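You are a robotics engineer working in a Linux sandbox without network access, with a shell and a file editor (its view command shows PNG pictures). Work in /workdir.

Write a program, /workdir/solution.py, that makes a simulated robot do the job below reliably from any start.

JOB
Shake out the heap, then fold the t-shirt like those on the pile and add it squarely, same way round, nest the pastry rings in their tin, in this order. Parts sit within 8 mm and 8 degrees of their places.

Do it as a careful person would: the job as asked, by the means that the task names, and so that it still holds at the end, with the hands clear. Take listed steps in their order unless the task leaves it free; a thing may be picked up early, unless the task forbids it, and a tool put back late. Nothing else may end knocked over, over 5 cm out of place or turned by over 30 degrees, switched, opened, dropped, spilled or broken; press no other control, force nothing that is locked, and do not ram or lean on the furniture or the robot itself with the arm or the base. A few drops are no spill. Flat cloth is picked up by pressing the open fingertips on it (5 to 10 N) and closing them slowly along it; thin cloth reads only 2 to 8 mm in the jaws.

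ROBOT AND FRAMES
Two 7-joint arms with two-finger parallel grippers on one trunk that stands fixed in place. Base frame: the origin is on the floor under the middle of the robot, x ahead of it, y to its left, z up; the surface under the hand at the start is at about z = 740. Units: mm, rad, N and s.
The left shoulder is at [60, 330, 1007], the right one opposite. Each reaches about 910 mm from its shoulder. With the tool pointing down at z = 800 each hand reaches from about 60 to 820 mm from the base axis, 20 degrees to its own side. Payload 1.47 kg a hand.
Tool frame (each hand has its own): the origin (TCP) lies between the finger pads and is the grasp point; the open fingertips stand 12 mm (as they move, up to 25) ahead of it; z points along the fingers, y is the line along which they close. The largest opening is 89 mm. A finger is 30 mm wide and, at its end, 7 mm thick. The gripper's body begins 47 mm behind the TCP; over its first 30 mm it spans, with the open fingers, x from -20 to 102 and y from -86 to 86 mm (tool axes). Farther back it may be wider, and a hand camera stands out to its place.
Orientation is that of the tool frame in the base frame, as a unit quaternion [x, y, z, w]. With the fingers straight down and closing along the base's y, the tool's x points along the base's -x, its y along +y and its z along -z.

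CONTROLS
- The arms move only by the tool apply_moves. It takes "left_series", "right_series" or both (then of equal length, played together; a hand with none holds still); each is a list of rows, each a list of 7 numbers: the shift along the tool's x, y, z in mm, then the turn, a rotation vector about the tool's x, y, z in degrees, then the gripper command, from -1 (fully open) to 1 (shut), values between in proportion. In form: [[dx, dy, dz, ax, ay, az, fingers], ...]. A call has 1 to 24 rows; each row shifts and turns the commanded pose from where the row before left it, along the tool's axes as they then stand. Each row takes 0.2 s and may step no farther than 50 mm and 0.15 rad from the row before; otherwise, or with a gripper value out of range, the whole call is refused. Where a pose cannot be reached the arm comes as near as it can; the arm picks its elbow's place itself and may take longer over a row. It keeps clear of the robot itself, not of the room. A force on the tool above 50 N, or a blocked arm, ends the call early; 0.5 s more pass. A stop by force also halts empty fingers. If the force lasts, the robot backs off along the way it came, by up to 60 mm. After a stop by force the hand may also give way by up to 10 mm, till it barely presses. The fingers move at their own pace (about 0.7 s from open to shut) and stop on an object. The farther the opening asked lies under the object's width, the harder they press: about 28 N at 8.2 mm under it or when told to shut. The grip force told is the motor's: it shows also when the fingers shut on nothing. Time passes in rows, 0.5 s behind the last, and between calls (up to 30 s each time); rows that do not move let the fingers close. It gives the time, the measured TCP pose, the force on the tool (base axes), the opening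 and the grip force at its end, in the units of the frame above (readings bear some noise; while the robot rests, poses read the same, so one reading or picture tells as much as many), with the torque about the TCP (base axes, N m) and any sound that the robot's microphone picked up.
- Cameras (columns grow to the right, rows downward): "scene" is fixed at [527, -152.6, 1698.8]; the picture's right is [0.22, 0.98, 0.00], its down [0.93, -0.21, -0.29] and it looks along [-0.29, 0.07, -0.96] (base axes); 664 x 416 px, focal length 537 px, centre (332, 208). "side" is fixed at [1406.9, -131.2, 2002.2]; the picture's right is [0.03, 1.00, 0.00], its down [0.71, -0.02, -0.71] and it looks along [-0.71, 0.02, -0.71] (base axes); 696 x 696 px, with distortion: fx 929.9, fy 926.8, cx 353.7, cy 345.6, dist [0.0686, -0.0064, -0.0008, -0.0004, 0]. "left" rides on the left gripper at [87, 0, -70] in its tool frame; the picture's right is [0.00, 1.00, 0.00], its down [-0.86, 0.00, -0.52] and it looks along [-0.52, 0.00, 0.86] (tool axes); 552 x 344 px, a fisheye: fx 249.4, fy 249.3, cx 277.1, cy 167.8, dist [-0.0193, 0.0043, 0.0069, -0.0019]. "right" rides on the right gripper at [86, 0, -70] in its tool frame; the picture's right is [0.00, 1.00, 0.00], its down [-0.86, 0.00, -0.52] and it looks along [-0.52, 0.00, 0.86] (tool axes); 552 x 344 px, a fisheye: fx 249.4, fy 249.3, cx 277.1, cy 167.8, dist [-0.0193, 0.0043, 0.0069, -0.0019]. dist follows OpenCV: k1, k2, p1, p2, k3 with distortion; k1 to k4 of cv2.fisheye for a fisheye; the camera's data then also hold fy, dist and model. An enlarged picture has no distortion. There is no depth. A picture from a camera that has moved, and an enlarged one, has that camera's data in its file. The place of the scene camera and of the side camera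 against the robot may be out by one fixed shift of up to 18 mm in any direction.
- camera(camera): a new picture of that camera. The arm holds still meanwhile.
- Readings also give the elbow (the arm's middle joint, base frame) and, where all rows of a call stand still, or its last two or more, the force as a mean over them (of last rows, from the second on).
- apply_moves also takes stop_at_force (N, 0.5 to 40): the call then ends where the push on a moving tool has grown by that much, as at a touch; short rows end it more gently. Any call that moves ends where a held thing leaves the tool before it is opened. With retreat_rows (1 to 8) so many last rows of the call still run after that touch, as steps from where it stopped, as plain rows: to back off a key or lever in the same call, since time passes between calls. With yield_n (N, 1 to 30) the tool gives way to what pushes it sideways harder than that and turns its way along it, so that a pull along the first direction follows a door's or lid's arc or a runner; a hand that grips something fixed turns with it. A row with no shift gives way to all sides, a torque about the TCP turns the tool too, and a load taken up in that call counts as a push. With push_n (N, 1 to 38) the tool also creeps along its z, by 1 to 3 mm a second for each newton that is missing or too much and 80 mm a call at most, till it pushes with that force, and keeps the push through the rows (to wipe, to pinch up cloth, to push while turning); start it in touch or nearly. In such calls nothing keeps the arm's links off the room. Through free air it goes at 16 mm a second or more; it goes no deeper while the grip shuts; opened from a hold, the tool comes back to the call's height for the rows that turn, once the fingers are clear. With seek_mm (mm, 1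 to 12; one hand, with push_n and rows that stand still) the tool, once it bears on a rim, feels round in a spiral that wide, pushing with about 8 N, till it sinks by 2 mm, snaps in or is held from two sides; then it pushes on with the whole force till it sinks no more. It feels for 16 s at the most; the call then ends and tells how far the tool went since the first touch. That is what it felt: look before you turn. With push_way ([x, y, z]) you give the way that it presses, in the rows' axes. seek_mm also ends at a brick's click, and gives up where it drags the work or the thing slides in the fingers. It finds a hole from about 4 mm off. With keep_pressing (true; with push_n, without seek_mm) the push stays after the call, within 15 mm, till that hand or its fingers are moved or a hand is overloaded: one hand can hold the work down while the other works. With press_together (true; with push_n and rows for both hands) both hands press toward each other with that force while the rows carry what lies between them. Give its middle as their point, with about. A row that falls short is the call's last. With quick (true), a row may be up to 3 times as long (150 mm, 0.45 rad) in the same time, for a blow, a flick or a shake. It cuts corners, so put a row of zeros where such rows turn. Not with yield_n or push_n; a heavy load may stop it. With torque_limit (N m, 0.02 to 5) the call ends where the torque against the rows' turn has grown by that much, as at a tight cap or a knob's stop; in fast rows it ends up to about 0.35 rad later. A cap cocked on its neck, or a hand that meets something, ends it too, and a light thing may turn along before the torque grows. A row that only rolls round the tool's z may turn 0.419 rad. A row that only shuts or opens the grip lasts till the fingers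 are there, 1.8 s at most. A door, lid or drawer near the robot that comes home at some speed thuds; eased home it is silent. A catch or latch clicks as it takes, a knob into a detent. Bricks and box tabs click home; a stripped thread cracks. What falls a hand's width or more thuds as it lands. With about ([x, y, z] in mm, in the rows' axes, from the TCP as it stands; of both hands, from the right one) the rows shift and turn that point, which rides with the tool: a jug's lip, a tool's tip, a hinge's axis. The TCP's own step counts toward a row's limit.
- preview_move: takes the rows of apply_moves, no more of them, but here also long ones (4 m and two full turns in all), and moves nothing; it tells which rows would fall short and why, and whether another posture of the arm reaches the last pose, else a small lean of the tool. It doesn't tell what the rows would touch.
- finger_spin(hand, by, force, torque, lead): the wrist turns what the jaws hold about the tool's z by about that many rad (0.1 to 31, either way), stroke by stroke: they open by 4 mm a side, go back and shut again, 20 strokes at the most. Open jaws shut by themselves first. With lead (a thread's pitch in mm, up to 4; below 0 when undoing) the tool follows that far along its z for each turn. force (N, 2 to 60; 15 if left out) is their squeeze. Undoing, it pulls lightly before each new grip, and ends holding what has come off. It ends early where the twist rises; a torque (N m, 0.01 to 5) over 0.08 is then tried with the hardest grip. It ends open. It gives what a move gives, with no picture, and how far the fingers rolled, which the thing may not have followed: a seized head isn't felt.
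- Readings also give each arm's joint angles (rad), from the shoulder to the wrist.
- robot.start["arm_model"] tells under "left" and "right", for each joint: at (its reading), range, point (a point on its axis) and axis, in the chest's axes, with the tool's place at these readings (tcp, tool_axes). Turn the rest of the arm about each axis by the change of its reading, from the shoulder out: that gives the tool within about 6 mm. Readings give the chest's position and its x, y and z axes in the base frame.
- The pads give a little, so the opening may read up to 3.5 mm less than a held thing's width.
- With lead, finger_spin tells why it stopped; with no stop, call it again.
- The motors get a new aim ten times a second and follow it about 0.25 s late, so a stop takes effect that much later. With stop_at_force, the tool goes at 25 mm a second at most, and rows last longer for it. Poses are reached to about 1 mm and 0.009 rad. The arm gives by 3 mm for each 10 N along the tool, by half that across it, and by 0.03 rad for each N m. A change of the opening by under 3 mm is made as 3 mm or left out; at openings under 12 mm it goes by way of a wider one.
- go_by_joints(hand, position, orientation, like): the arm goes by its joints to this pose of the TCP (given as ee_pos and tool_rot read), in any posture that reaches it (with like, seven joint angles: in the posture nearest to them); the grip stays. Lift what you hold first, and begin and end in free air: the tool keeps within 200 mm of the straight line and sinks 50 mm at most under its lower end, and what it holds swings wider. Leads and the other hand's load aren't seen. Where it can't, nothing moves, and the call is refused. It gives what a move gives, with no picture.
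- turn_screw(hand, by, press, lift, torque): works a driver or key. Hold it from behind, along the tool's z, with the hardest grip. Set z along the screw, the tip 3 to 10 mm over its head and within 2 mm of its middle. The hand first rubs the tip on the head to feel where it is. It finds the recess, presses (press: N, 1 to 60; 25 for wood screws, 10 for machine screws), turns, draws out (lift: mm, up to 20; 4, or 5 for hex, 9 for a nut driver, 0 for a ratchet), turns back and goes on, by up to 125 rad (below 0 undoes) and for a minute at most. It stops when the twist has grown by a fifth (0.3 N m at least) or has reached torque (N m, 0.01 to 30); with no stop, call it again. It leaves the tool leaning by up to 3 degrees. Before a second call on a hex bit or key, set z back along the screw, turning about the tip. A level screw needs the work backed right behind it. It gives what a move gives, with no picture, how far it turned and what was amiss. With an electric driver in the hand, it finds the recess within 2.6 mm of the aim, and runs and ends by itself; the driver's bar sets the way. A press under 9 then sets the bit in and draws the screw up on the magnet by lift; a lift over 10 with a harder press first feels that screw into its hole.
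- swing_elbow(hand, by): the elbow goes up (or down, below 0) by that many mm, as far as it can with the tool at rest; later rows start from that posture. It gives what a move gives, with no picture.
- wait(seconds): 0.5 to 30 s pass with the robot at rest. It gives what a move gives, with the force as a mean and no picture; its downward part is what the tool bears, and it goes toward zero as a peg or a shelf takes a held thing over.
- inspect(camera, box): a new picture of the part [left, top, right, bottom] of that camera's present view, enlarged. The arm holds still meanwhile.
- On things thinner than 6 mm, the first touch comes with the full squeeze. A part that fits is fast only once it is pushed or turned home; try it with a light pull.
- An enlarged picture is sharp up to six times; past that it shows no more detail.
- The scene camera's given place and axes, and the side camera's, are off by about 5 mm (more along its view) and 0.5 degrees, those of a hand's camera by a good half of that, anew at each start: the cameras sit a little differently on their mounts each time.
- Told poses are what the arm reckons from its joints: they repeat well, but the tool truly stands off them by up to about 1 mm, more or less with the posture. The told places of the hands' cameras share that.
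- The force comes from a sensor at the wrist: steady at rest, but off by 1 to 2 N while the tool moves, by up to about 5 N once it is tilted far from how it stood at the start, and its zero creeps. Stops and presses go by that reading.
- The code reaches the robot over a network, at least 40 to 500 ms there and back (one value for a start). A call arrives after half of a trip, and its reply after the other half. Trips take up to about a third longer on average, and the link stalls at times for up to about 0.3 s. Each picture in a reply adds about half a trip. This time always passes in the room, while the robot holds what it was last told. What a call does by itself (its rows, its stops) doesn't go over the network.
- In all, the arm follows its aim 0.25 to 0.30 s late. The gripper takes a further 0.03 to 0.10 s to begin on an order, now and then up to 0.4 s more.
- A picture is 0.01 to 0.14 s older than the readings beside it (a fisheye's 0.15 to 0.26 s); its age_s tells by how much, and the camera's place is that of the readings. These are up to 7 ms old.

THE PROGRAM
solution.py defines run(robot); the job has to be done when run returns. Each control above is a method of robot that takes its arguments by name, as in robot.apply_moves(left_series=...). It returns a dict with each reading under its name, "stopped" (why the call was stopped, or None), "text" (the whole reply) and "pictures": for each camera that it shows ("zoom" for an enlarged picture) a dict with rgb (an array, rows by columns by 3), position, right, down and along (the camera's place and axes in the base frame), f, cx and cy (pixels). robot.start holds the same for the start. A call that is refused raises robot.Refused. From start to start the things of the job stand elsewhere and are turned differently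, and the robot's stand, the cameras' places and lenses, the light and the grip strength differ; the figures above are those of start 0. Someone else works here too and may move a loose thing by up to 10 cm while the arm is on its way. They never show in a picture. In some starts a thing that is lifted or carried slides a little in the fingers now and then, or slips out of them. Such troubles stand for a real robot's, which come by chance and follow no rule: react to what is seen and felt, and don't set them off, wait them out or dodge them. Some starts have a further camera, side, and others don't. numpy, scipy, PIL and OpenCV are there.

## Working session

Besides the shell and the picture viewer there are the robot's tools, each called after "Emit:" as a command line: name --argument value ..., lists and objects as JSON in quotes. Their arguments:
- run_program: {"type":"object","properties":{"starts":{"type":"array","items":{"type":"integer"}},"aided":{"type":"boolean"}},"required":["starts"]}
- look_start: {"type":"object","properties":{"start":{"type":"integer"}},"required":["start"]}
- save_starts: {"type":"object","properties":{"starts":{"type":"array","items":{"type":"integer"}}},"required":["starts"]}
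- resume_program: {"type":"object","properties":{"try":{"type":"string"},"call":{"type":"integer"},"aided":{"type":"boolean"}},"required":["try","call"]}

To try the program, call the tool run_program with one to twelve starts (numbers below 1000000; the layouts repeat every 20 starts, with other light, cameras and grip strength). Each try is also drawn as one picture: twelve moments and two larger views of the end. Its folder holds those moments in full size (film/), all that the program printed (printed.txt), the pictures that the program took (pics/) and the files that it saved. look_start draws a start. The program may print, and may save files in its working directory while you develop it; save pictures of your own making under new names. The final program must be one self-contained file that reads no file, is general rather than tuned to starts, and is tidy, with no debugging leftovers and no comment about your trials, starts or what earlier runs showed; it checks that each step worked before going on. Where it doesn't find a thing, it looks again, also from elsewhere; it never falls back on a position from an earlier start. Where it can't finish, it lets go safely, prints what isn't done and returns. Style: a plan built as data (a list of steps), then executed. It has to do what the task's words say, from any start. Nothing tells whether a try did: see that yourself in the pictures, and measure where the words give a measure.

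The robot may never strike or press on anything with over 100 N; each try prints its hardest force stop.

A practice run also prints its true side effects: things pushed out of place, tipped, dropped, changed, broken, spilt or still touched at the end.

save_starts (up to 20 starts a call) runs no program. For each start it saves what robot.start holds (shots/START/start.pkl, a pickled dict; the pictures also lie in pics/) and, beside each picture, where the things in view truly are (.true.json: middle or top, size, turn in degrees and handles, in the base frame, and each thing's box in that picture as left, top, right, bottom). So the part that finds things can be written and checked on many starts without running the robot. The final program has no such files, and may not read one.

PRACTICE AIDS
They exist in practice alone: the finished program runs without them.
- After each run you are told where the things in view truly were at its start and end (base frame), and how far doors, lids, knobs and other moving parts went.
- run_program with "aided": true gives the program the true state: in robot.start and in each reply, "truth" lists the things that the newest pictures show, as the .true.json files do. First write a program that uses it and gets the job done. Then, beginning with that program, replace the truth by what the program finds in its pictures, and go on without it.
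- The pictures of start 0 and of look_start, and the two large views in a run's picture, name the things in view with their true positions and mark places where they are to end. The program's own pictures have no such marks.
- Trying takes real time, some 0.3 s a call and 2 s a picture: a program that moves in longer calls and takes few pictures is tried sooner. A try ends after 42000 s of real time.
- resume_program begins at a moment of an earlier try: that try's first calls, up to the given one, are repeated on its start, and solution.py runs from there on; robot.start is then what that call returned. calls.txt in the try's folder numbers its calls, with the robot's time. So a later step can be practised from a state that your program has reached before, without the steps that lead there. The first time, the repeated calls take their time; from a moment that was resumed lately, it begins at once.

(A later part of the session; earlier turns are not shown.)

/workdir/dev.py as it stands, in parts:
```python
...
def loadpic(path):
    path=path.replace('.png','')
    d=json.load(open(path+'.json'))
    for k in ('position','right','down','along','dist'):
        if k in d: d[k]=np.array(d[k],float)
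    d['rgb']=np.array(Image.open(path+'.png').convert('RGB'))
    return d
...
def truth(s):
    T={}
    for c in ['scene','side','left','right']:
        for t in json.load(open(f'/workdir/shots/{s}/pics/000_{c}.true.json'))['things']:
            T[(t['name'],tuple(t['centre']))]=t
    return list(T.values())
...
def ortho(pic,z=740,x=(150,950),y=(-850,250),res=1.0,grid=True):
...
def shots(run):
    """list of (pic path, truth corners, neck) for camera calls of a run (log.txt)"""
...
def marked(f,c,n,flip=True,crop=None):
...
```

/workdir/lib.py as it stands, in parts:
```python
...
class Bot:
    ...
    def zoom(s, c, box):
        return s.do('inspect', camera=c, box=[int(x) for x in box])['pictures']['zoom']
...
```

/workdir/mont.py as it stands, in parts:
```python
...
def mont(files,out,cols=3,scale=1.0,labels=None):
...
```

```bash
cd /workdir && cat exp004.py && cat dev.py mont.py kin.py fake.py
```

```text
import sys, os, time, traceback; sys.path.insert(0, '/workdir')
from lib import *
HD = {'left': -70., 'right': 60.}
def corners(b): return np.array(b.shirt()['own_corners'])
def shut(b, h):
    return [{h: (b_p[h] + [0, 0, .3], None, SHUT)}, {h: (), 'rows': 4}]
def catch(b, h, target, width=70):
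    R = aim(HD[h], 35, 180); u = unit(HD[h])
    b.move({h: (target - 90 * u, R, gap(width))}, {h: (target - u, R)}, {h: (target, R, SHUT)}, {h: (), 'rows': 4})
def shake(b, hands, way):
    p = {h: b.pos(h) for h in hands}
    legs = []
    for k in (1, -1, 1, -1, 0):
        legs.append({h: (p[h] + k * np.array(way),) for h in hands})
    b.move(*legs, {hands[0]: (), 'rows': 2}, step=145, turn=.4, quick=True)
def view(b, h, P, z, back=170):
    return {h: (np.array([P[0], P[1], z]) - back * unit(HD[h]), aim(HD[h], 35, 180), OPEN)}
def handover(b, new, L, top, Rtop):
    old = OTHER[new]
    mid = np.array([430, -220, 1370.]); d = min(.33 * L, 150)
    zz = (b.pos(new)[2] + b.pos(old)[2]) / 2
    b.move({new: (np.array([430, -220, zz]) - d * unit(HD[new]),), old: (np.array([430, -220, zz + 60]) - d * unit(HD[old]), aim(HD[old], 35, 180))},
           {new: (mid - .5 * d * unit(HD[new]),), old: (mid - [0, 0, .3 * d] - 1.5 * d * unit(HD[old]),)}, step=80, turn=.3, quick=True)
    b.move({old: (b.pos(old) + [0, 0, -.3], None, OPEN)}, {old: (), 'rows': 2}, {old: (b.pos(old) - 80 * unit(HD[old]), aim(HD[old], 45, 180))}, {new: (top, Rtop), old: (np.array([top[0], top[1], 1200]) - 240 * unit(HD[old]),)}, step=80, turn=.3, quick=True)
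def lowest(b):
    c = corners(b); k = int(np.argmin(c[:, 2])); return k, c[k]
def run(robot):
    try: go(robot)
    except Exception: log(traceback.format_exc()); print('error')
def go(robot):
    S = int(os.getcwd().split('start')[-1])
    V = {0: (0, 0, 10, 'p'), 2: (0, 0, 10, 'p'), 1: (20, 0, 60, 'p'), 3: (0, 20, 90, 'p'), 4: (-20, -10, 45, 'p'), 5: (0, 0, 90, 'd'), 12: (0, 0, 30, 'd')}[S]
    b = Bot(robot)
    c = np.array(b.shirt()['centre'])
    b.joints('right', (c[0], c[1], 1000), aim(V[2] + 10, 90, 180), [-.2, -.1, 0, 2.1, 0, 1.1, 2.7])
    b.joints('left', (380, 30, 1050), aim(-70, 35, 180), [.9, -.4, 0, 2.4, 1.2, .5, 1.6])
    g = np.array([c[0] + V[0], c[1] + V[1], 832.])
    b.move({'right': (g + [0, 0, 1],)}, {'right': (g, None, SHUT)}, {'right': (), 'rows': 5})
    P = np.array([440, -230, 1250.])
    b.move({'right': (g + [0, 0, 150],)}, {'right': (P, aim(60, 60, 180))}, step=80, turn=.3, quick=True)
    b.cam('left')
    shake(b, ['right'], (0, 0, 55))
    b.cam('left'); b.cam('side')
    k, t = lowest(b); L = np.linalg.norm(t - b.pos('right')); log('catch 1', k, t, L)
    catch(b, 'left', t + 22 * UP)
    b.cam('left')
    top = np.array([440, -230, 1420.])
    handover(b, 'left', L, top, aim(-70, 15, 180))
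    b.cam('right')
    shake(b, ['left'], (0, 0, 50))
    b.move(view(b, 'right', top, 900, 190), **FAST)
    b.cam('right'); b.cam('side')
    k, t = lowest(b); L = np.linalg.norm(t - b.pos('left')); log('catch 2', k, t, L)
    t[2] = max(t[2], 815)
    catch(b, 'right', t + 22 * UP)
    b.cam('right')
    if V[3] == 'd':
        handover(b, 'right', L, top, aim(60, 15, 180))
        shake(b, ['right'], (0, 0, 50))
        b.move(view(b, 'left', top, 900, 190), **FAST)
        b.cam('left'); b.cam('side')
        k, t = lowest(b); L = np.linalg.norm(t - b.pos('right')); log('catch 3', k, t, L)
        t[2] = max(t[2], 830)
        catch(b, 'left', t + 22 * UP)
        d = (L - 40) / 2
        b.move({'left': ((450, -300 + d, 1250), aim(-80, 50, 180)), 'right': ((450, -300 - d, 1250), aim(70, 60, 180))}, step=80, turn=.3, quick=True)
        shake(b, HANDS, (50, 0, 0))
        b.cam('side'); b.cam('scene'); b.cam('left'); b.cam('right')
        b.move({'left': ((650, -100, 1130), aim(-60, 45, 180)), 'right': ((620, -540, 1130), aim(30, 65, 180))},
               {'left': ((480, -100, 880), aim(-70, 70, 180)), 'right': ((450, -540, 880), aim(50, 85, 180))},
               {'left': ((300, -150, 790), aim(-80, 88, 180)), 'right': ((270, -540, 790), aim(80, 90, 180))})
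        b.cam('side')
    else:
        Q = np.array([385, -280, 1335.])
        handover(b, 'right', L, Q, aim(60, 90, 180))
        shake(b, ['right'], (40, 0, 0))
        b.move({'left': (np.array([Q[0], Q[1], 1040]) - 260 * unit(-70), aim(-70, 31, 180))}, **FAST)
        hd = 60
        for i in range(6):
            if i:
                hd += 58; b.move({'right': (Q, aim(hd, 90, 180))}, {'right': (), 'rows': 2}, **FAST)
            b.cam('left')
            if i == 0: b.cam('side')
        c = corners(b); k = int(np.argmin(np.linalg.norm(c - Q, axis=1))); m = k ^ 1
        v = c[m] - np.array(b.shirt()['centre']); phi = np.degrees(np.arctan2(v[1], v[0]))
        new = 20 + (hd + 110 - phi - 20) % 360
        new = min(new, 358)
        log('held', k, 'partner', c[m], 'phi', phi, 'heading', new)
        legs = [{'right': (Q, aim(x, 90, 180))} for x in np.linspace(hd, new, int(abs(new - hd) / 90) + 2)[1:]]
        b.move(*legs, {'right': (), 'rows': 4}, **FAST)
        b.cam('left'); b.cam('side')
        t = corners(b)[m]; W = np.linalg.norm(t - corners(b)[k]); log('catch 3', m, t, W)
        t[2] = max(t[2], 825)
        catch(b, 'left', t + 14 * UP + 6 * unit(-70), 45)
        b.cam('left')
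        d = (W - 35) / 2; Rr = b.rot('right')
        yc = -380
        b.move({'left': ((380, -280 + d, 1200), aim(-75, 45, 180)), 'right': ((380, -280 - d, 1290), RY(-10) * Rr)},
               {'left': ((430, yc + d, 1270), aim(-70, 35, 180)), 'right': ((430, yc - d, 1270), RY(-20) * Rr)}, step=80, turn=.3, quick=True)
        shake(b, HANDS, (50, 0, 0))
        b.cam('side'); b.cam('scene'); b.cam('left')
        b.move({'left': ((670, yc + d, 1220), aim(-55, 15, 180)), 'right': ((670, yc - d, 1220), RY(-45) * Rr)},
               {'left': ((600, yc + d, 1040), aim(-55, 35, 180)), 'right': ((600, yc - d, 1040), RY(-25) * Rr)},
               {'left': ((430, yc + d, 860), aim(-65, 70, 180)), 'right': ((430, yc - d, 860), RY(-10) * Rr)},
               {'left': ((250, yc + d, 768), aim(-80, 88, 180)), 'right': ((250, yc - d, 768), Rr)})
        b.cam('side')
    b.move({h: (b.pos(h) + [0, 0, .3], None, gap(35)) for h in HANDS}, {'left': (), 'rows': 2}, {h: (b.pos(h) + [-10, 0, 90], None, gap(35)) for h in HANDS})
    b.move({'left': ((350, 100, 1050), None, OPEN), 'right': ((357, -400, 1150), None, OPEN)}, **FAST)
    b.joints('right', (357, -400, 1270), aim(10, 90, 180), [-.2, -.6, 0, 1.7, 0, 1.4, 2.7])
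    b.cam('right'); b.zoom('right', [160, 0, 400, 240]); b.cam('side')
import json, pickle, numpy as np, cv2
from PIL import Image
def loadpic(path):
    path=path.replace('.png','')
    d=json.load(open(path+'.json'))
    for k in ('position','right','down','along','dist'):
        if k in d: d[k]=np.array(d[k],float)
    d['rgb']=np.array(Image.open(path+'.png').convert('RGB'))
    return d
def start(s): return pickle.load(open(f'/workdir/shots/{s}/start.pkl','rb'))
def truth(s):
    T={}
    for c in ['scene','side','left','right']:
        for t in json.load(open(f'/workdir/shots/{s}/pics/000_{c}.true.json'))['things']:
            T[(t['name'],tuple(t['centre']))]=t
    return list(T.values())
def project(pic,P):
    d=np.asarray(P,float)-pic['position']
    x,y,z=d@pic['right'],d@pic['down'],d@pic['along']
    k=pic.get('dist')
    if pic.get('model')=='fisheye':
        r=np.hypot(x,y)+1e-9; t=np.arctan2(r,z)
        s=t*(1+k[0]*t**2+k[1]*t**4+k[2]*t**6+k[3]*t**8)/r
        u,v=x*s,y*s
    else:
        z=np.maximum(z,1e-3); u,v=x/z,y/z
        if k is not None:
            r2=u*u+v*v; s=1+k[0]*r2+k[1]*r2**2+k[4]*r2**3
            u,v=u*s+2*k[2]*u*v+k[3]*(r2+2*u*u), v*s+k[2]*(r2+2*v*v)+2*k[3]*u*v
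    return np.stack([pic['f']*u+pic['cx'],pic.get('fy',pic['f'])*v+pic['cy']],-1)
def ortho(pic,z=740,x=(150,950),y=(-850,250),res=1.0,grid=True):
    X,Y=np.meshgrid(np.arange(x[1],x[0],-res),np.arange(y[1],y[0],-res),indexing='ij')
    uv=project(pic,np.stack([X,Y,np.full_like(X,z)],-1)).astype(np.float32)
    im=cv2.remap(pic['rgb'],uv[...,0],uv[...,1],cv2.INTER_LINEAR)
    if grid:
        for gx in range(int(np.ceil(x[0]/100))*100,x[1],100):
            r=int((x[1]-gx)/res); im[r:r+1,::4]=(255,255,0); cv2.putText(im,str(gx),(2,r-2),0,.4,(255,255,0))
        for gy in range(int(np.ceil(y[0]/100))*100,y[1],100):
            c=int((y[1]-gy)/res); im[::4,c:c+1]=(255,255,0); cv2.putText(im,str(gy),(c+2,12),0,.4,(255,255,0))
    return im
import re, glob, ast
def shots(run):
    """list of (pic path, truth corners, neck) for camera calls of a run (log.txt)"""
    L=open(f'/workdir/runs/{run}/log.txt').read().split('\n'); out=[]
    files=[f for f in sorted(glob.glob(f'/workdir/runs/{run}/pics/*.png')) if not f.split('/')[-1].startswith('000')]
    k=0
    for i,l in enumerate(L):
        m=re.match(r'#(\d+) (camera|inspect)',l)
        if m:
            t=re.match(r'\s+truth (\[\[.*\]\]) neck (\[.*?\])',L[i+1]) if i+1<len(L) else None
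            if k<len(files): out.append((files[k],np.array(ast.literal_eval(t[1])) if t else None,np.array(ast.literal_eval(t[2])) if t else None,int(m[1])))
            k+=1
    return out
def marked(f,c,n,flip=True,crop=None):
    p=loadpic(f); im=p['rgb'].copy()
    if c is not None:
        uv=project(p,np.vstack([c,n]))
        for (u,v),col in zip(uv,[(0,255,0),(0,255,255),(255,255,0),(255,128,0),(255,255,255)]):
            cv2.circle(im,(int(u),int(v)),3,col,-1)
    if crop: im=im[:,crop[0]:crop[1]]
    if flip and p['down'][2]>0.6: im=im[::-1,::-1]
    return np.ascontiguousarray(im)
import sys,glob,os
from PIL import Image, ImageDraw
def mont(files,out,cols=3,scale=1.0,labels=None):
    ims=[Image.open(f).convert('RGB') if isinstance(f,str) else Image.fromarray(f) for f in files]
    ims=[i.resize((int(i.width*scale),int(i.height*scale)),Image.LANCZOS) for i in ims]
    w=max(i.width for i in ims);h=max(i.height for i in ims)
    rows=(len(ims)+cols-1)//cols
    M=Image.new('RGB',(w*cols,h*rows))
    for k,i in enumerate(ims):
        d=ImageDraw.Draw(i)
        t=labels[k] if labels else (files[k][-40:] if isinstance(files[k],str) else str(k))
        d.rectangle([0,0,6*len(t)+4,12],fill=(0,0,0)); d.text((2,0),t,fill=(255,255,0))
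        M.paste(i,((k%cols)*w,(k//cols)*h))
    M.save(out)
if __name__=='__main__':
    mont(sys.argv[4:],sys.argv[1],int(sys.argv[2]),float(sys.argv[3]))
import numpy as np, pickle
from scipy.spatial.transform import Rotation as Rot
from scipy.optimize import least_squares
M=pickle.load(open('/workdir/shots/0/start.pkl','rb'))['arm_model']
CH=np.array([0,0,1007.])
def fk(h,q,pts=False):
    m=M[h]; R=np.eye(3); t=np.zeros(3); P=[]
    for a,p,d in zip(m['axis'],m['point'],np.array(q)-m['at']):
        a=np.array(a);a=a/np.linalg.norm(a);p=np.array(p)
        P.append(R@p+t+CH)
        Ri=Rot.from_rotvec(a*d).as_matrix()
        t=R@(p-Ri@p)+t; R=R@Ri
    T=R@np.array(m['tool_axes']).T
    p=R@np.array(m['tcp'])+t+CH
    return (p,T,np.array(P)) if pts else (p,T)
NOM=np.array([0,0,0,1.5,0,1,0.])
def ik(h,p,R,q0=None,w=3):
    rg=np.array(M[h]['range']); R=R.as_matrix()
    if q0 is None:
        s=1 if h=='left' else -1
        q0=NOM.copy(); q0[0]=-s*np.arctan2(p[1]-330*s,p[0]-60)
    q0=np.clip(q0,rg[:,0]+.01,rg[:,1]-.01)
    def f(q):
        a,T=fk(h,q)
        return np.r_[a-p,300*Rot.from_matrix(T@R.T).as_rotvec(),w*q[2],w*.1*(q-q0)]
    r=least_squares(f,q0,bounds=(rg[:,0],rg[:,1]))
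    return r.x,np.linalg.norm(r.fun[:6])
"""offline stand-in for the robot: checks row limits and reach only"""
import numpy as np, sys, os, importlib.util
from scipy.spatial.transform import Rotation as Rot
from dev import start, truth
from kin import ik, fk
class Fake:
    class Refused(Exception): pass
    def __init__(s,S):
        s.start=start(S); s.start['truth']=truth(S); s.d=dict(s.start); s.t=0
        s.q={h:np.array(s.d[h+'_joint angles']) for h in ('left','right')}
    def apply_moves(s,left_series=None,right_series=None,quick=False,**k):
        m=3 if quick else 1; n=0
        for h,rows in (('left',left_series),('right',right_series)):
            if not rows: continue
            assert 1<=len(rows)<=24; n=len(rows)
            p=np.array(s.d[h+'_ee_pos']);R=Rot.from_quat(s.d[h+'_tool_rot']); worst=0
            for r in rows:
                assert np.linalg.norm(r[:3])<=50*m and np.radians(np.linalg.norm(r[3:6]))<=.15*m and abs(r[6])<=1
                p=p+R.apply(r[:3]);R=R*Rot.from_rotvec(np.radians(r[3:6]))
                q0=s.q[h].copy(); q0[3]=max(q0[3],1.)
                s.q[h],e=ik(h,p,R,q0,w=1)
                if e>worst: worst=e; at=(p.round(),s.q[h].round(2))
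            if worst>2: print('  reach',h,round(worst),at)
            s.d[h+'_ee_pos']=p.round(1).tolist();s.d[h+'_tool_rot']=R.as_quat().tolist();s.d[h+'_joint angles']=s.q[h].tolist()
        s.t+=n*.2+.8; s.d['time']=round(s.t,1); return dict(s.d)
    def go_by_joints(s,hand,position,orientation,like):
        s.q[hand],e=ik(hand,np.array(position),Rot.from_quat(orientation),np.array(like))
        if e>2: print('  reach joints',hand,e)
        s.d[hand+'_ee_pos']=position;s.d[hand+'_tool_rot']=orientation;s.d[hand+'_joint angles']=s.q[hand].tolist(); return dict(s.d)
    def camera(s,camera):
        s.t+=.5; r=dict(s.d); r['truth']=s.hook(s) if hasattr(s,'hook') else s.start['truth']; return r
    def inspect(s,camera,box): s.t+=.5; return {'stopped':None,'text':'','pictures':{'zoom':s.start['pictures'][camera]}}
```

```bash
cd /workdir && ls runs/004_start3/pics runs/004_start3 && python -c "
from dev import *; from mont import mont
import glob
ims=[]
for s in (3,4,5,1):
    f=sorted(glob.glob(f'runs/004_start{s}/pics/*zoom.png'))[-1]
    ims.append(ortho(loadpic(f),z=742,x=(180,800),y=(-680,-60),res=1.0))
mont(ims,'viz/a.png',2,1.0,['3','4','5','1'])
"
```

```text
runs/004_start3:
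calls.txt
film
film.png
log.txt
pics
printed.txt
solution.py

runs/004_start3/pics:
000_left.json
000_left.png
000_right.json
000_right.png
000_scene.json
000_scene.png
000_side.json
000_side.png
006_left.json
006_left.png
009_left.json
009_left.png
010_side.json
010_side.png
013_left.json
013_left.png
016_right.json
016_right.png
020_right.json
020_right.png
021_side.json
021_side.png
023_right.json
023_right.png
030_left.json
030_left.png
031_side.json
031_side.png
033_left.json
033_left.png
036_left.json
036_left.png
038_left.json
038_left.png
040_left.json
040_left.png
043_left.json
043_left.png
045_left.json
045_left.png
046_side.json
046_side.png
049_left.json
049_left.png
053_side.json
053_side.png
054_scene.json
054_scene.png
055_left.json
055_left.png
058_side.json
058_side.png
064_right.json
064_right.png
065_zoom.json
065_zoom.png
066_side.json
066_side.png
```

View /workdir/viz/a.png

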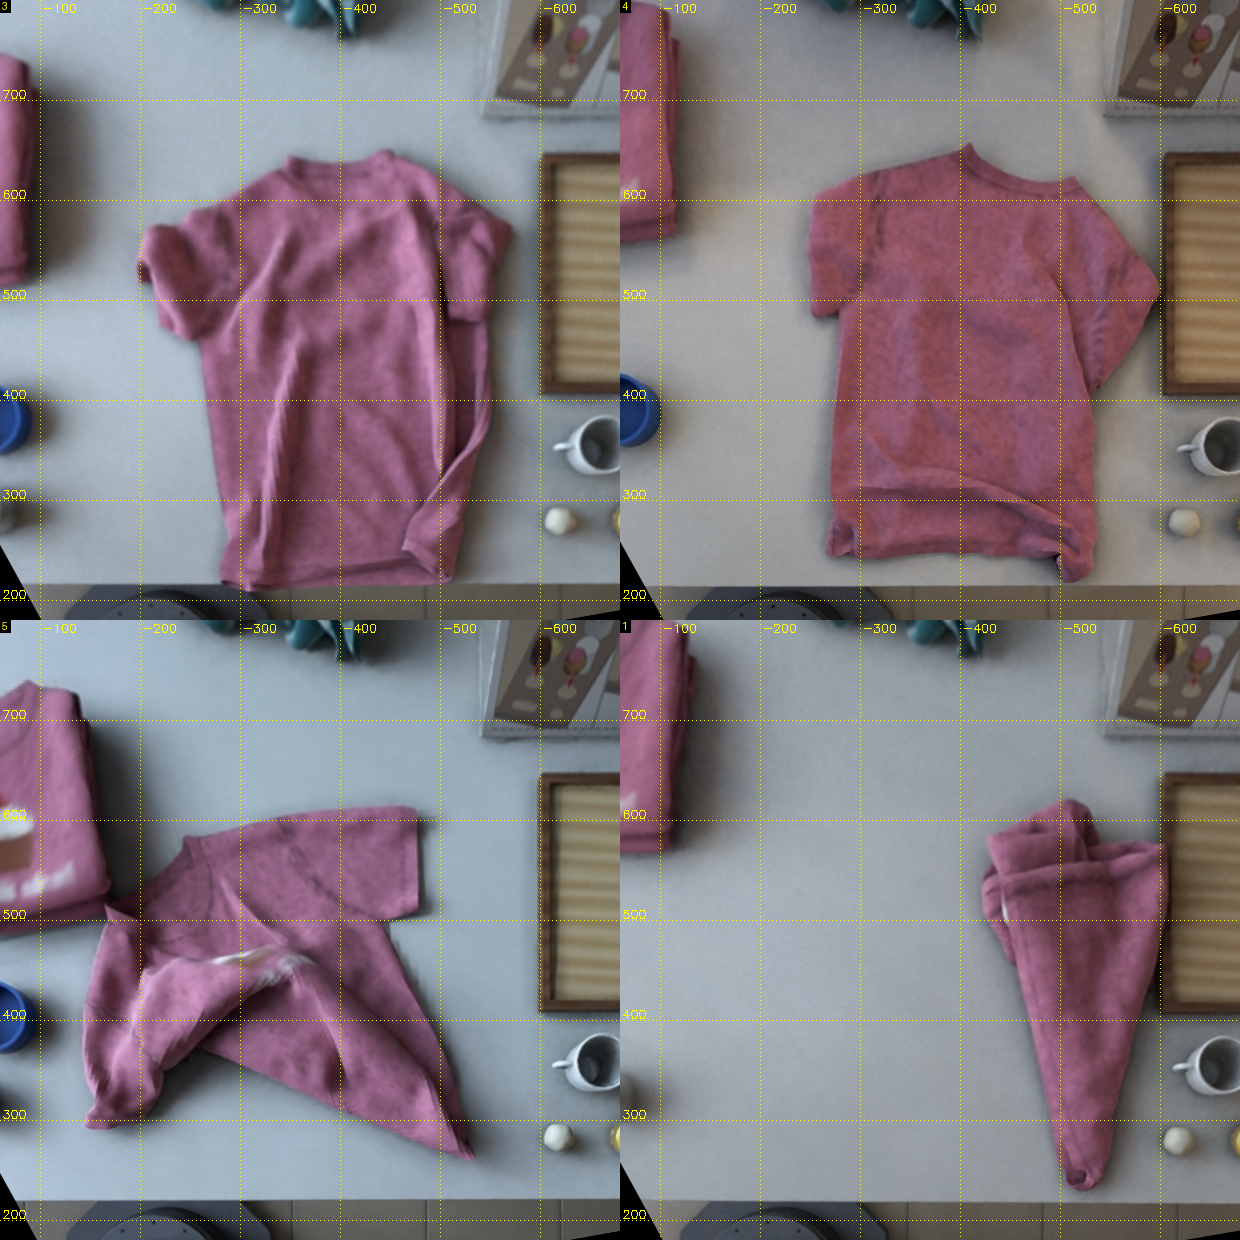

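View /workdir/start0/pics/000_side.png

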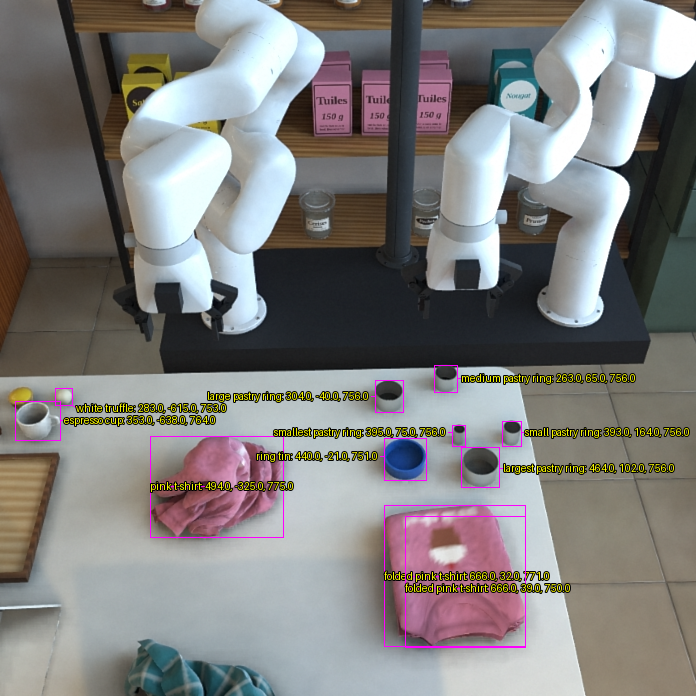

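```bash
cd /workdir && grep -h -E "catch|held" runs/004_start*/log.txt | cut -c1-110; python -c "
from dev import *
for t in truth(0):
    if 'shirt' in t['name'] or 'tin' in t['name'] or 'largest' in t['name']: print(t)
"; tail -30 runs/004_start4/log.txt | cut -c1-220; cat runs/004_start4/calls.txt | tail -20 | cut -c1-150
```

```text
catch 1 3 [ 398. -248.  996.] 258.8565046507428
catch 2 1 [ 416. -273.  971.] 451.2433157399674
held 1 partner [ 366. -260. 1024.] phi 135.8069294551024 heading 324.19307054489764
catch 3 0 [ 384. -251. 1023.] 282.39157211220027
catch 1 3 [ 445. -218.  973.] 276.477413182343
catch 2 1 [ 408. -206.  980.] 441.62013088173427
held 1 partner [ 352. -338. 1046.] phi -137.12109639666144 heading 237.12109639666141
catch 3 0 [ 410. -234. 1042.] 270.35902056339825
catch 1 2 [ 400. -282.  987.] 270.79854135500807
catch 2 0 [ 413. -279.  970.] 454.2992515952454
catch 3 2 [ 515. -170. 1013.] 418.2444859170292
catch 1 2 [ 428. -247. 1007.] 244.6196639683736
catch 2 0 [ 371. -275.  741.] 686.973922358047
held 1 partner [ 379. -290. 1114.] phi -60.52411099675425 heading 160.5241109967543
catch 3 0 [ 402. -267. 1116.] 23.769728648009426
catch 1 2 [ 386. -220.  973.] 283.01072417843113
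catch 2 0 [ 393. -231.  976.] 447.0431522795087
held 0 partner [ 337. -250. 1097.] phi 152.50086126895283 heading 307.4991387310472
catch 3 1 [ 393. -228. 1097.] 212.83091880645537
catch 1 2 [ 409. -208. 1003.] 250.56681743598844
catch 2 0 [ 403. -295.  964.] 462.3550475554473
held 0 partner [ 322. -301. 1072.] phi -172.79394299861673 heading 272.7939429986168
catch 3 1 [ 359. -221. 1071.] 247.59038753554225
catch 1 3 [ 420. -150. 1024.] 240.77641080471318
catch 2 1 [ 426. -261.  972.] 449.01111344820856
catch 3 3 [ 411. -138.  966.] 464.4917760305342
{'name': 'pink t-shirt', 'centre': [494.0, -325.0, 775.0], 'corners': [[491.0, -434.0, 744.0], [580.0, -384.0, 754.0], [505.0, -231.0, 744.0], [405.0, -271.0, 741.0]], 'top_z': 861.0, 'own_corners': [[428.0, -321.0, 741.0], [486.0, -320.0, 741.0], [529.0, -419.0, 741.0], [439.0, -247.0, 746.0]], 'lies_open': 0.19, 'neck': [580.0, -325.0, 750.0], 'box': [228, 76, 365, 192]}
{'name': 'ring tin', 'centre': [440.0, -21.0, 751.0], 'size': [70.0, 70.0, 22.0], 'yaw': -74.0, 'tilt': 0, 'foot_top_z': [740.0, 762.0], 'box': [436, 89, 474, 133]}
{'name': 'largest pastry ring', 'centre': [464.0, 102.0, 756.0], 'size': [58.0, 58.0, 32.0], 'yaw': -84.0, 'tilt': 0, 'foot_top_z': [740.0, 772.0], 'box': [478, 111, 507, 146]}
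{'name': 'folded pink t-shirt', 'centre': [666.0, 32.0, 771.0], 'size': [189.0, 229.0, 21.0], 'yaw': -85.0, 'tilt': 0, 'foot_top_z': [761.0, 782.0], 'box': [406, 168, 484, 247]}
{'name': 'folded pink t-shirt', 'centre': [666.0, 39.0, 750.0], 'size': [189.0, 229.0, 21.0], 'yaw': -87.0, 'tilt': 0, 'foot_top_z': [738.0, 762.0], 'box': [403, 160, 482, 233]}
#41 apply_moves 42s real; t=68.7  
    left [431.1, -273.8, 1269.4] [-0.2, -1.4, 2.1] open 1.7 26.6 q [0.91, 0.25, 0.09, 1.32, 0.3, 0.65, 2.75]
    right [429.8, -485.2, 1271.4] [0.3, 0.5, 0.3] open 2.5 27.4 q [0.64, -0.52, -0.67, 1.59, -0.31, 1.61, -1.72]
#42 apply_moves 95s real; t=71.7  
    left [430.1, -274.6, 1270.7] [-0.2, -1.7, 1.7] open 1.7 26.9 q [0.92, 0.25, 0.07, 1.32, 0.3, 0.65, 2.75]
    right [430.0, -486.0, 1271.3] [0.0, 0.1, -0.1] open 2.5 27.2 q [0.62, -0.52, -0.67, 1.59, -0.3, 1.61, -1.72]
#43 camera 5s real; t=71.7  side
    truth [[438.0, -482.0, 1249.0], [434.0, -285.0, 1254.0], [411.0, -311.0, 904.0], [391.0, -503.0, 940.0]] neck [455.0, -432.0, 854.0] open 0.15 c [433.0, -416.0, 1045.0]
#44 camera 7s real; t=71.7  scene
    truth [[438.0, -482.0, 1249.0], [434.0, -285.0, 1254.0], [416.0, -303.0, 904.0], [389.0, -511.0, 940.0]] neck [457.0, -431.0, 854.0] open 0.15 c [435.0, -416.0, 1045.0]
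#45 camera 8s real; t=71.7  left
    truth [[438.0, -482.0, 1249.0], [434.0, -285.0, 1254.0], [411.0, -310.0, 904.0], [389.0, -506.0, 940.0]] neck [456.0, -431.0, 854.0] open 0.14 c [434.0, -416.0, 1045.0]
#46 apply_moves 105s real; t=78.7  
    left [249.7, -275.3, 770.0] [-0.2, 0.3, 2.2] open 1.7 27.0 q [1.4, 0.78, -0.17, 1.52, 0.16, 0.82, 2.93]
    right [250.6, -488.2, 769.0] [1.7, -0.2, 5.8] open 2.5 27.3 q [0.15, -0.45, -1.09, 2.98, -0.84, 0.54, -1.76]
#47 camera 9s real; t=78.7  side
    truth [[250.0, -484.0, 745.0], [249.0, -269.0, 751.0], [574.0, -291.0, 741.0], [509.0, -524.0, 746.0]] neck [629.0, -454.0, 742.0] open 0.73 c [440.0, -416.0, 748.0]
#48 apply_moves 64s real; t=83.0  
    left [241.0, -274.5, 856.0] [-0.1, 0.0, 0.1] open 34.7 0.1 q [1.42, 0.63, -0.18, 1.49, 0.13, 0.99, 2.96]
    right [241.5, -487.9, 857.6] [0.0, 0.0, -0.2] open 35.3 0.0 q [-0.01, -0.9, -0.78, 2.92, -0.68, 1.07, -1.81]
#49 apply_moves 6s real; t=85.5  
    left [352.4, 98.7, 1050.3] [0.0, 0.1, 0.0] open 88.8 0.1 q [1.17, -0.43, -0.42, 2.18, -0.16, 1.32, 2.57]
    right [355.8, -400.1, 1149.4] [-0.2, 0.0, -0.1] open 88.5 0.0 q [0.32, -0.59, -0.35, 2.0, -0.2, 1.7, -1.62]
#50 go_by_joints 17s real; t=92.0  
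    right [356.7, -399.5, 1269.6] [0.1, -0.2, 0.0] open 88.5 0.1 q [-0.7, -0.37, 0.3, 1.47, 0.12, 2.02, 2.6]
#51 camera 3s real; t=92.0  right
    truth [[243.0, -490.0, 744.0], [250.0, -269.0, 747.0], [573.0, -291.0, 741.0], [509.0, -524.0, 746.0]] neck [629.0, -454.0, 742.0] open 0.73 c [442.0, -416.0, 748.0]
#52 inspect 2s real; t=92.0  right
#53 camera 3s real; t=92.0  side
    truth [[243.0, -490.0, 744.0], [250.0, -269.0, 747.0], [573.0, -291.0, 741.0], [509.0, -524.0, 746.0]] neck [629.0, -454.0, 742.0] open 0.73 c [442.0, -416.0, 748.0]
34 59.7 s apply_moves
35 60.0 s camera
36 62.6 s apply_moves
37 63.0 s camera
38 63.5 s camera
39 66.5 s apply_moves
40 66.8 s camera
41 68.7 s apply_moves
42 71.7 s apply_moves
43 72.0 s camera
44 72.5 s camera
45 73.1 s camera
46 78.7 s apply_moves
47 79.0 s camera
48 83.0 s apply_moves
49 85.5 s apply_moves
50 92.0 s go_by_joints
51 92.4 s camera
52 92.9 s inspect
53 93.4 s camera
```

```bash
cd /workdir && python -c "
from dev import *; from mont import mont
ims=[];lab=[]
for s in (0,1,3,4,5,12):
    sh=shots(f'004_start{s}')
    for f,c,n,k in sh:
        if f.endswith(('009_left.png','020_right.png')):
            ims.append(marked(f,c,n)); lab.append(f[-30:])
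mont(ims,'viz/a.png',3,0.9,lab)
"
```

```text
(no output)
```

View /workdir/viz/a.png

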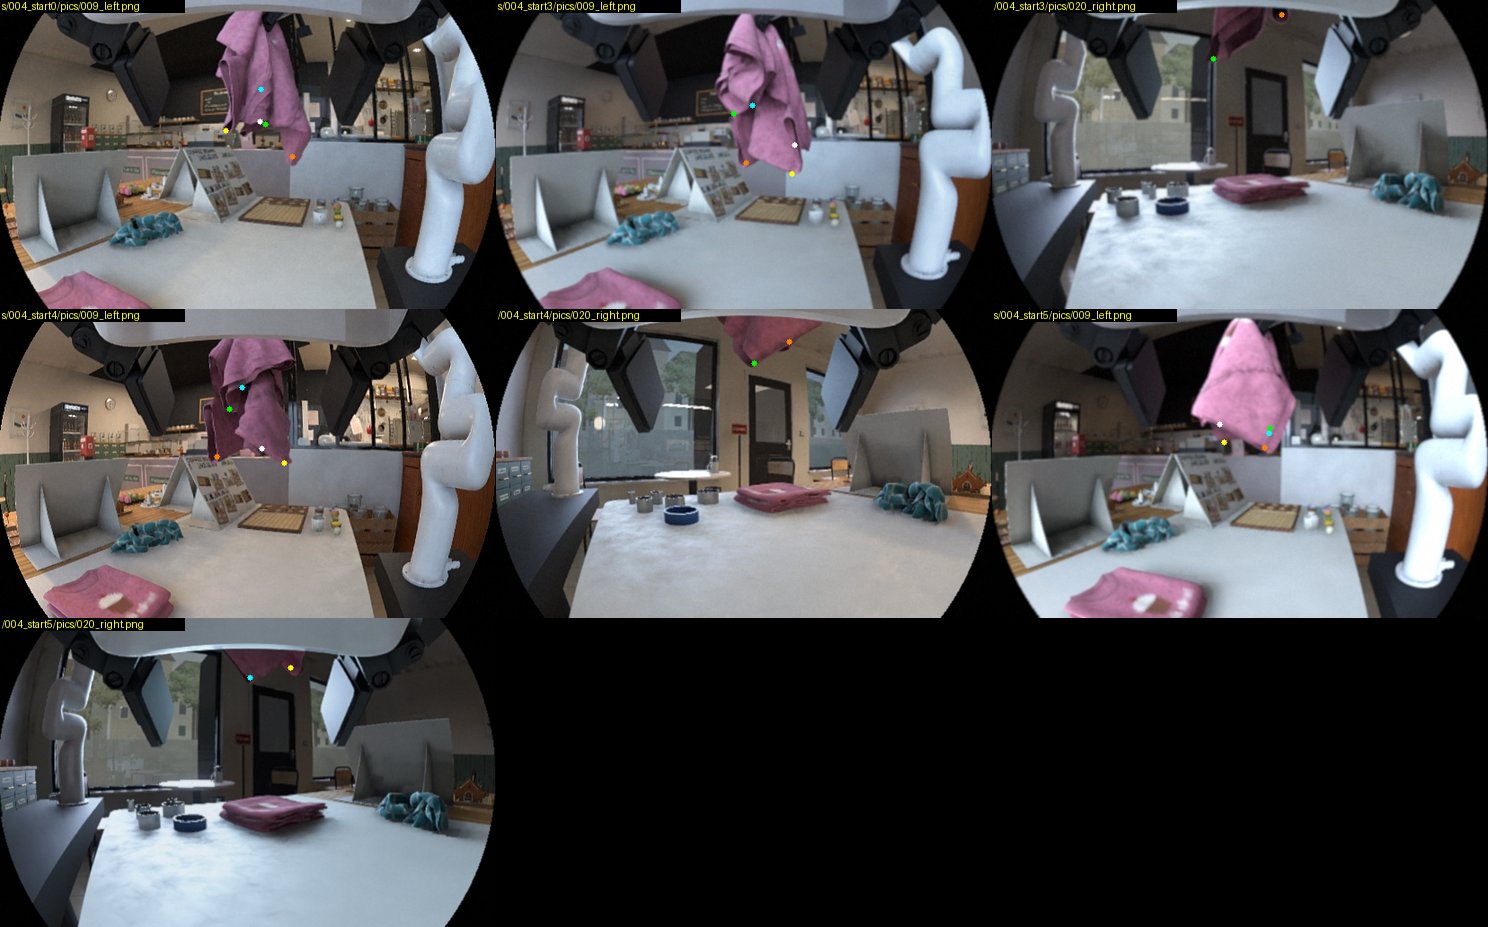

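```bash
cd /workdir && python -c "
from dev import *; from mont import mont
import glob
D={}
for s in (0,1,2,3,4,5,12):
    for f,c,n,k in shots(f'004_start{s}'):
        if c is None: continue
        P=np.vstack([c,n])
        for i in range(5):
            for j in range(i):
                D.setdefault((j,i),[]).append(np.linalg.norm(P[i]-P[j]))
for k,v in sorted(D.items()): print(k,np.sort(v)[::-1][[0,1,3,8]].round())
for s in (0,2,3,4,12):
    t=[t for t in truth(s) if t['name']=='pink t-shirt'][0]; print(s,t['own_corners'],t['neck'])
ims=[]
for s in (5,0,12,4):
    sh=shots(f'004_start{s}'); f=sh[-2][0]; c,n=sh[-1][1:3]
    im=ortho(loadpic(f),z=742,x=(180,800),y=(-680,-60),res=1.0)
    for p,col in zip(np.vstack([c,n]),[(0,255,0),(0,255,255),(255,255,0),(255,128,0),(255,255,255)]): cv2.circle(im,(int(-60-p[1]),int(800-p[0])),4,col,-1)
    ims.append(im); print(s,c.tolist(),n)
mont(ims,'viz/a.png',2,.9,['5','0','12','4'])
"
```

```text
(0, 1) [285. 282. 281. 273.]
(0, 2) [475. 475. 474. 465.]
(0, 3) [339. 339. 321. 314.]
(0, 4) [403. 403. 402. 401.]
(1, 2) [352. 352. 343. 337.]
(1, 3) [499. 498. 496. 491.]
(1, 4) [442. 441. 439. 435.]
(2, 3) [441. 441. 422. 399.]
(2, 4) [265. 265. 258. 255.]
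(3, 4) [261. 260. 259. 255.]
0 [[428.0, -321.0, 741.0], [486.0, -320.0, 741.0], [529.0, -419.0, 741.0], [439.0, -247.0, 746.0]] [580.0, -325.0, 750.0]
2 [[552.0, -339.0, 741.0], [494.0, -340.0, 741.0], [451.0, -241.0, 741.0], [541.0, -414.0, 746.0]] [400.0, -335.0, 750.0]
3 [[552.0, -339.0, 741.0], [494.0, -340.0, 741.0], [451.0, -241.0, 741.0], [541.0, -414.0, 746.0]] [400.0, -335.0, 750.0]
4 [[552.0, -339.0, 741.0], [494.0, -340.0, 741.0], [451.0, -241.0, 741.0], [541.0, -413.0, 746.0]] [400.0, -335.0, 750.0]
12 [[552.0, -339.0, 741.0], [494.0, -340.0, 741.0], [451.0, -241.0, 741.0], [541.0, -414.0, 746.0]] [400.0, -335.0, 750.0]
5 [[414.0, -396.0, 742.0], [287.0, -523.0, 742.0], [616.0, -462.0, 748.0], [307.0, -147.0, 743.0]] [ 544. -207.  746.]
0 [[260.0, -251.0, 756.0], [246.0, -501.0, 752.0], [383.0, -290.0, 741.0], [502.0, -355.0, 749.0]] [ 344. -197.  746.]
12 [[247.0, -550.0, 753.0], [485.0, -569.0, 745.0], [563.0, -463.0, 741.0], [585.0, -573.0, 775.0]] [ 542. -538.  749.]
4 [[243.0, -490.0, 744.0], [250.0, -269.0, 747.0], [573.0, -291.0, 741.0], [509.0, -524.0, 746.0]] [ 629. -454.  742.]
```

View /workdir/viz/a.png

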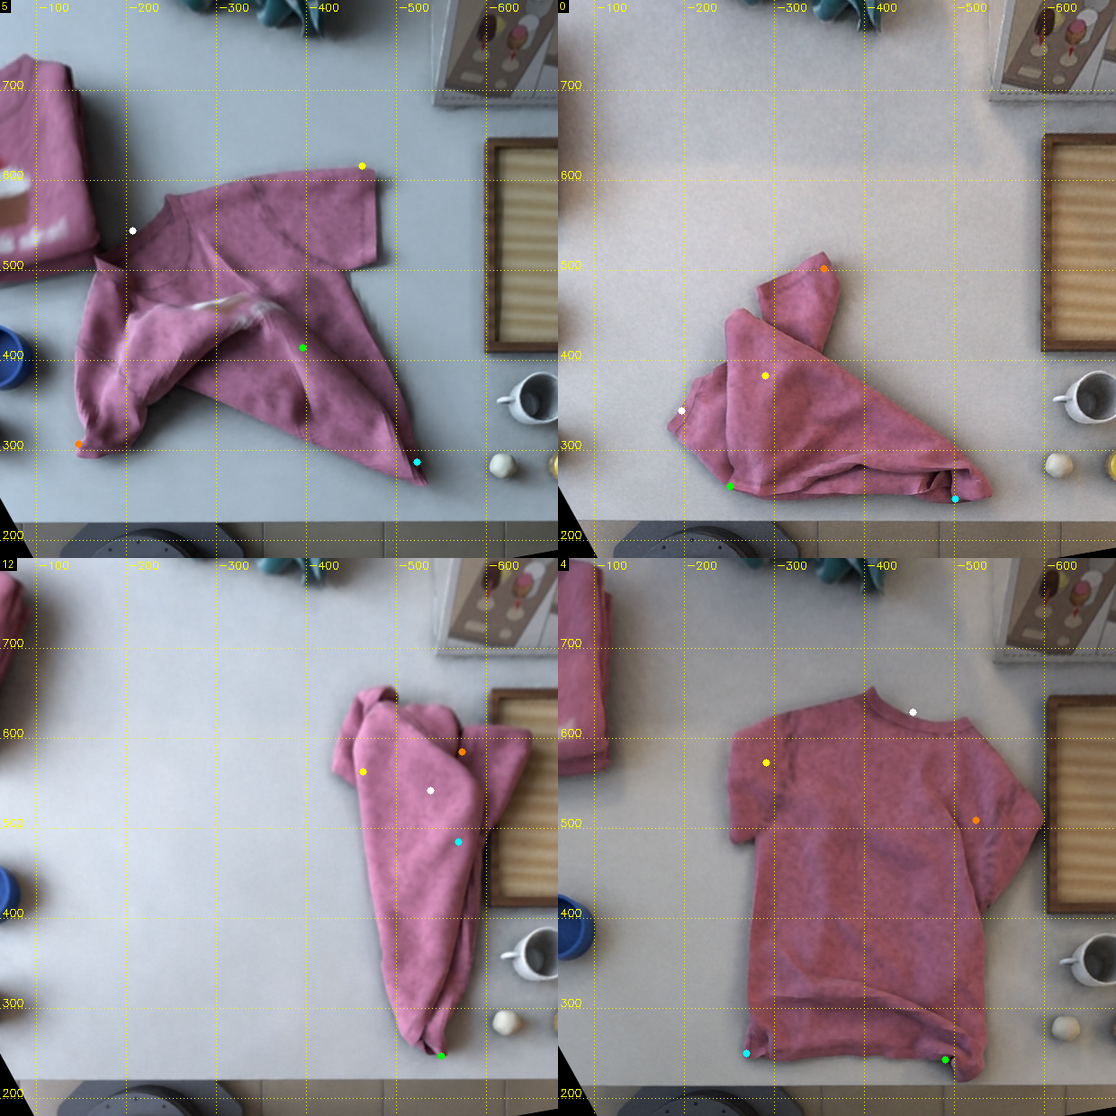

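```bash
cd /workdir
python -c "
from dev import *; from mont import mont
import glob
ims=[]
for s in range(12):
    p=loadpic(f'runs/003_start{s}/pics/004_right.png'); ims.append(p['rgb'])
mont(ims,'viz/a.png',3,.9,[str(s) for s in range(12)])
print({k:v for k,v in p.items() if k!='rgb'})
for s in range(20):
    T=truth(s); P=[t for t in T if t['name'].startswith('folded')]; t=max(P,key=lambda t:t['centre'][2])
    a=np.radians(t['yaw']); u=np.array([np.cos(a),np.sin(a)]); v=np.array([-u[1],u[0]]); c=np.array(t['centre'][:2])
    small=[(t2['centre'][0],t2['centre'][1]-t2['size'][0]/2) for t2 in T if 'ring' in t2['name']]
    print(s,c,t['yaw'],(c+94.5*u-114.5*v).round(),(c+94.5*u+114.5*v).round(),min(small,key=lambda q:q[1]))
"
```

```text
Traceback (most recent call last):
  File "<string>", line 6, in <module>
    p=loadpic(f'runs/003_start{s}/pics/004_right.png'); ims.append(p['rgb'])
  File "/workdir/dev.py", line 5, in loadpic
    d=json.load(open(path+'.json'))
                ~~~~^^^^^^^^^^^^^^
FileNotFoundError: [Errno 2] No such file or directory: 'runs/003_start1/pics/004_right.json'
```

View /workdir/viz/a.png

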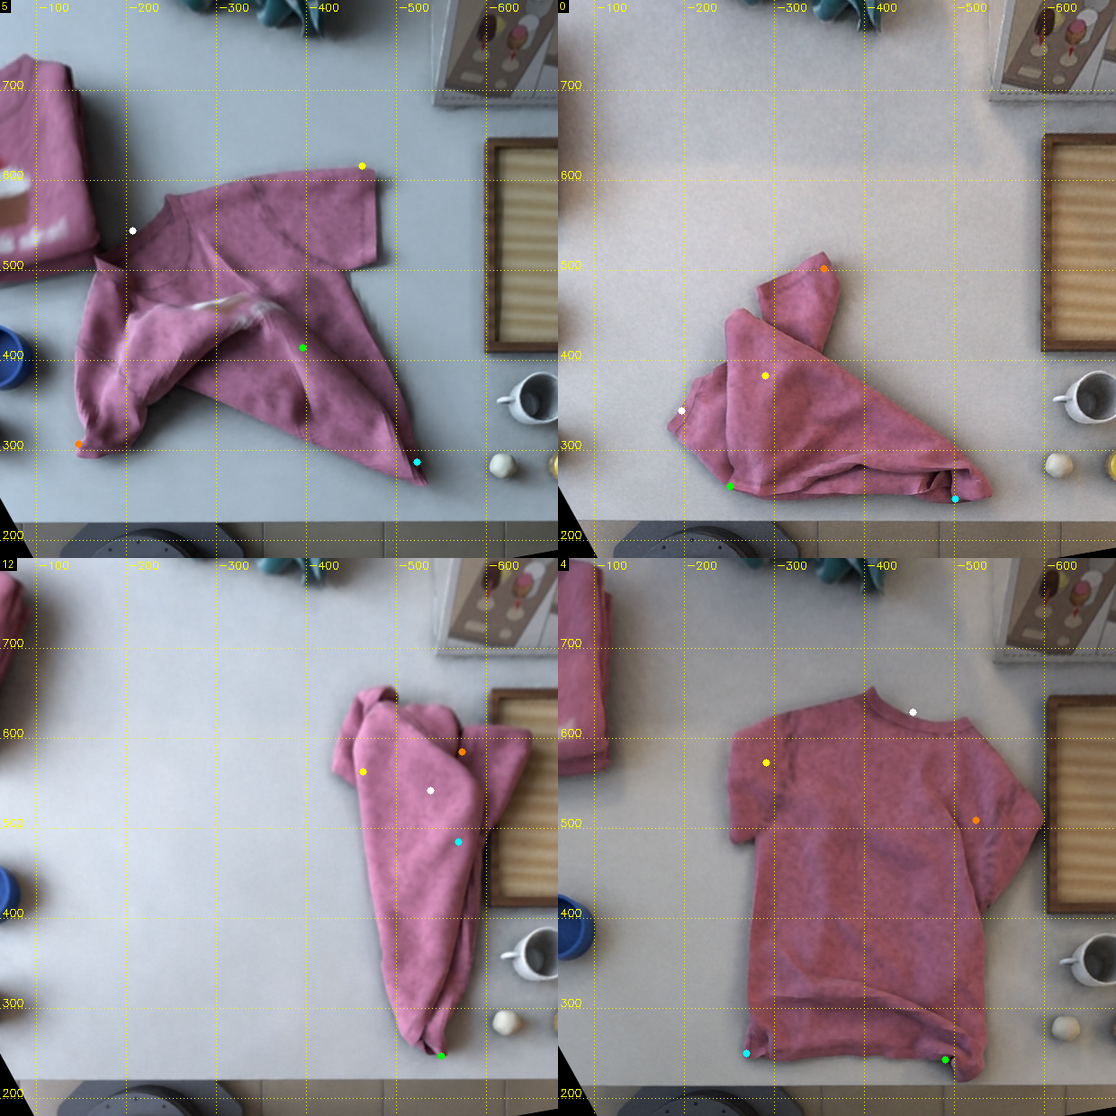

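```bash
cd /workdir && python -c "
from dev import *; from mont import mont
import glob
ims=[]
for s in (0,5,6,7,9,11):
    p=loadpic(sorted(glob.glob(f'runs/003_start{s}/pics/*_right.png'))[1]); ims.append(p['rgb'])
mont(ims,'viz/a.png',2,1,[str(s) for s in (0,5,6,7,9,11)])
print({k:v for k,v in p.items() if k!='rgb'})
for s in range(20):
    T=truth(s); P=[t for t in T if t['name'].startswith('folded')]; t=max(P,key=lambda t:t['centre'][2])
    a=np.radians(t['yaw']); u=np.array([np.cos(a),np.sin(a)]); v=np.array([-u[1],u[0]]); c=np.array(t['centre'][:2])
    small=[(t2['centre'][0],t2['centre'][1]-t2['size'][0]/2) for t2 in T if 'ring' in t2['name']]
    print(s,c,t['yaw'],(c+94.5*u-114.5*v).round(),(c+94.5*u+114.5*v).round(),min(small,key=lambda q:q[1]))
"
```

```text
{'position': array([ 272.2, -415.3, 1339.3]), 'right': array([-0.1739,  0.9848, -0.0022]), 'down': array([0.8424, 0.1498, 0.5175]), 'along': array([ 0.5099,  0.0882, -0.8556]), 'f': 249.4, 'cx': 277.1, 'cy': 167.8, 'fy': 249.3, 'dist': array([-0.0193,  0.0043,  0.0069, -0.0019]), 'model': 'fisheye', 'age_s': 0.241}
0 [666.  32.] -85.0 [560. -72.] [788. -52.] (304.0, -64.0)
1 [686. -41.] -92.0 [ 568. -131.] [ 797. -139.] (325.0, -75.0)
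2 [646.  10.] -101.0 [516. -61.] [ 740. -105.] (403.0, -68.0)
3 [634.  -9.] -89.0 [ 521. -105.] [ 750. -101.] (384.0, -89.0)
4 [680. -32.] -86.0 [ 572. -134.] [ 801. -118.] (395.0, -96.0)
5 [611. -72.] -78.0 [ 519. -188.] [ 743. -141.] (405.0, -89.0)
6 [670.  -4.] -99.0 [542. -79.] [ 768. -115.] (467.0, -68.0)
7 [608. -20.] -114.0 [465. -60.] [ 674. -153.] (380.0, -68.0)
8 [589. -19.] -96.0 [ 465. -101.] [ 693. -125.] (289.0, -65.0)
9 [675.  -4.] -92.0 [557. -94.] [ 786. -102.] (310.0, -99.0)
10 [627.  59.] -90.0 [512. -36.] [742. -35.] (393.0, -61.0)
11 [644. -44.] -89.0 [ 531. -140.] [ 760. -136.] (427.0, -104.0)
12 [690.  15.] -107.0 [553. -42.] [ 772. -109.] (427.0, -79.0)
13 [627.  33.] -76.0 [539. -86.] [761. -31.] (385.0, -85.0)
14 [620. -33.] -98.0 [ 493. -111.] [ 720. -143.] (404.0, -76.0)
15 [639.  41.] -90.0 [524. -54.] [754. -53.] (298.0, -79.0)
16 [617.  36.] -80.0 [521. -77.] [746. -37.] (407.0, -59.0)
17 [614. -19.] -86.0 [ 506. -121.] [ 735. -105.] (421.0, -115.0)
18 [583.  43.] -82.0 [483. -67.] [710. -35.] (278.0, -103.0)
19 [609. -22.] -107.0 [472. -79.] [ 691. -146.] (373.0, -110.0)
```

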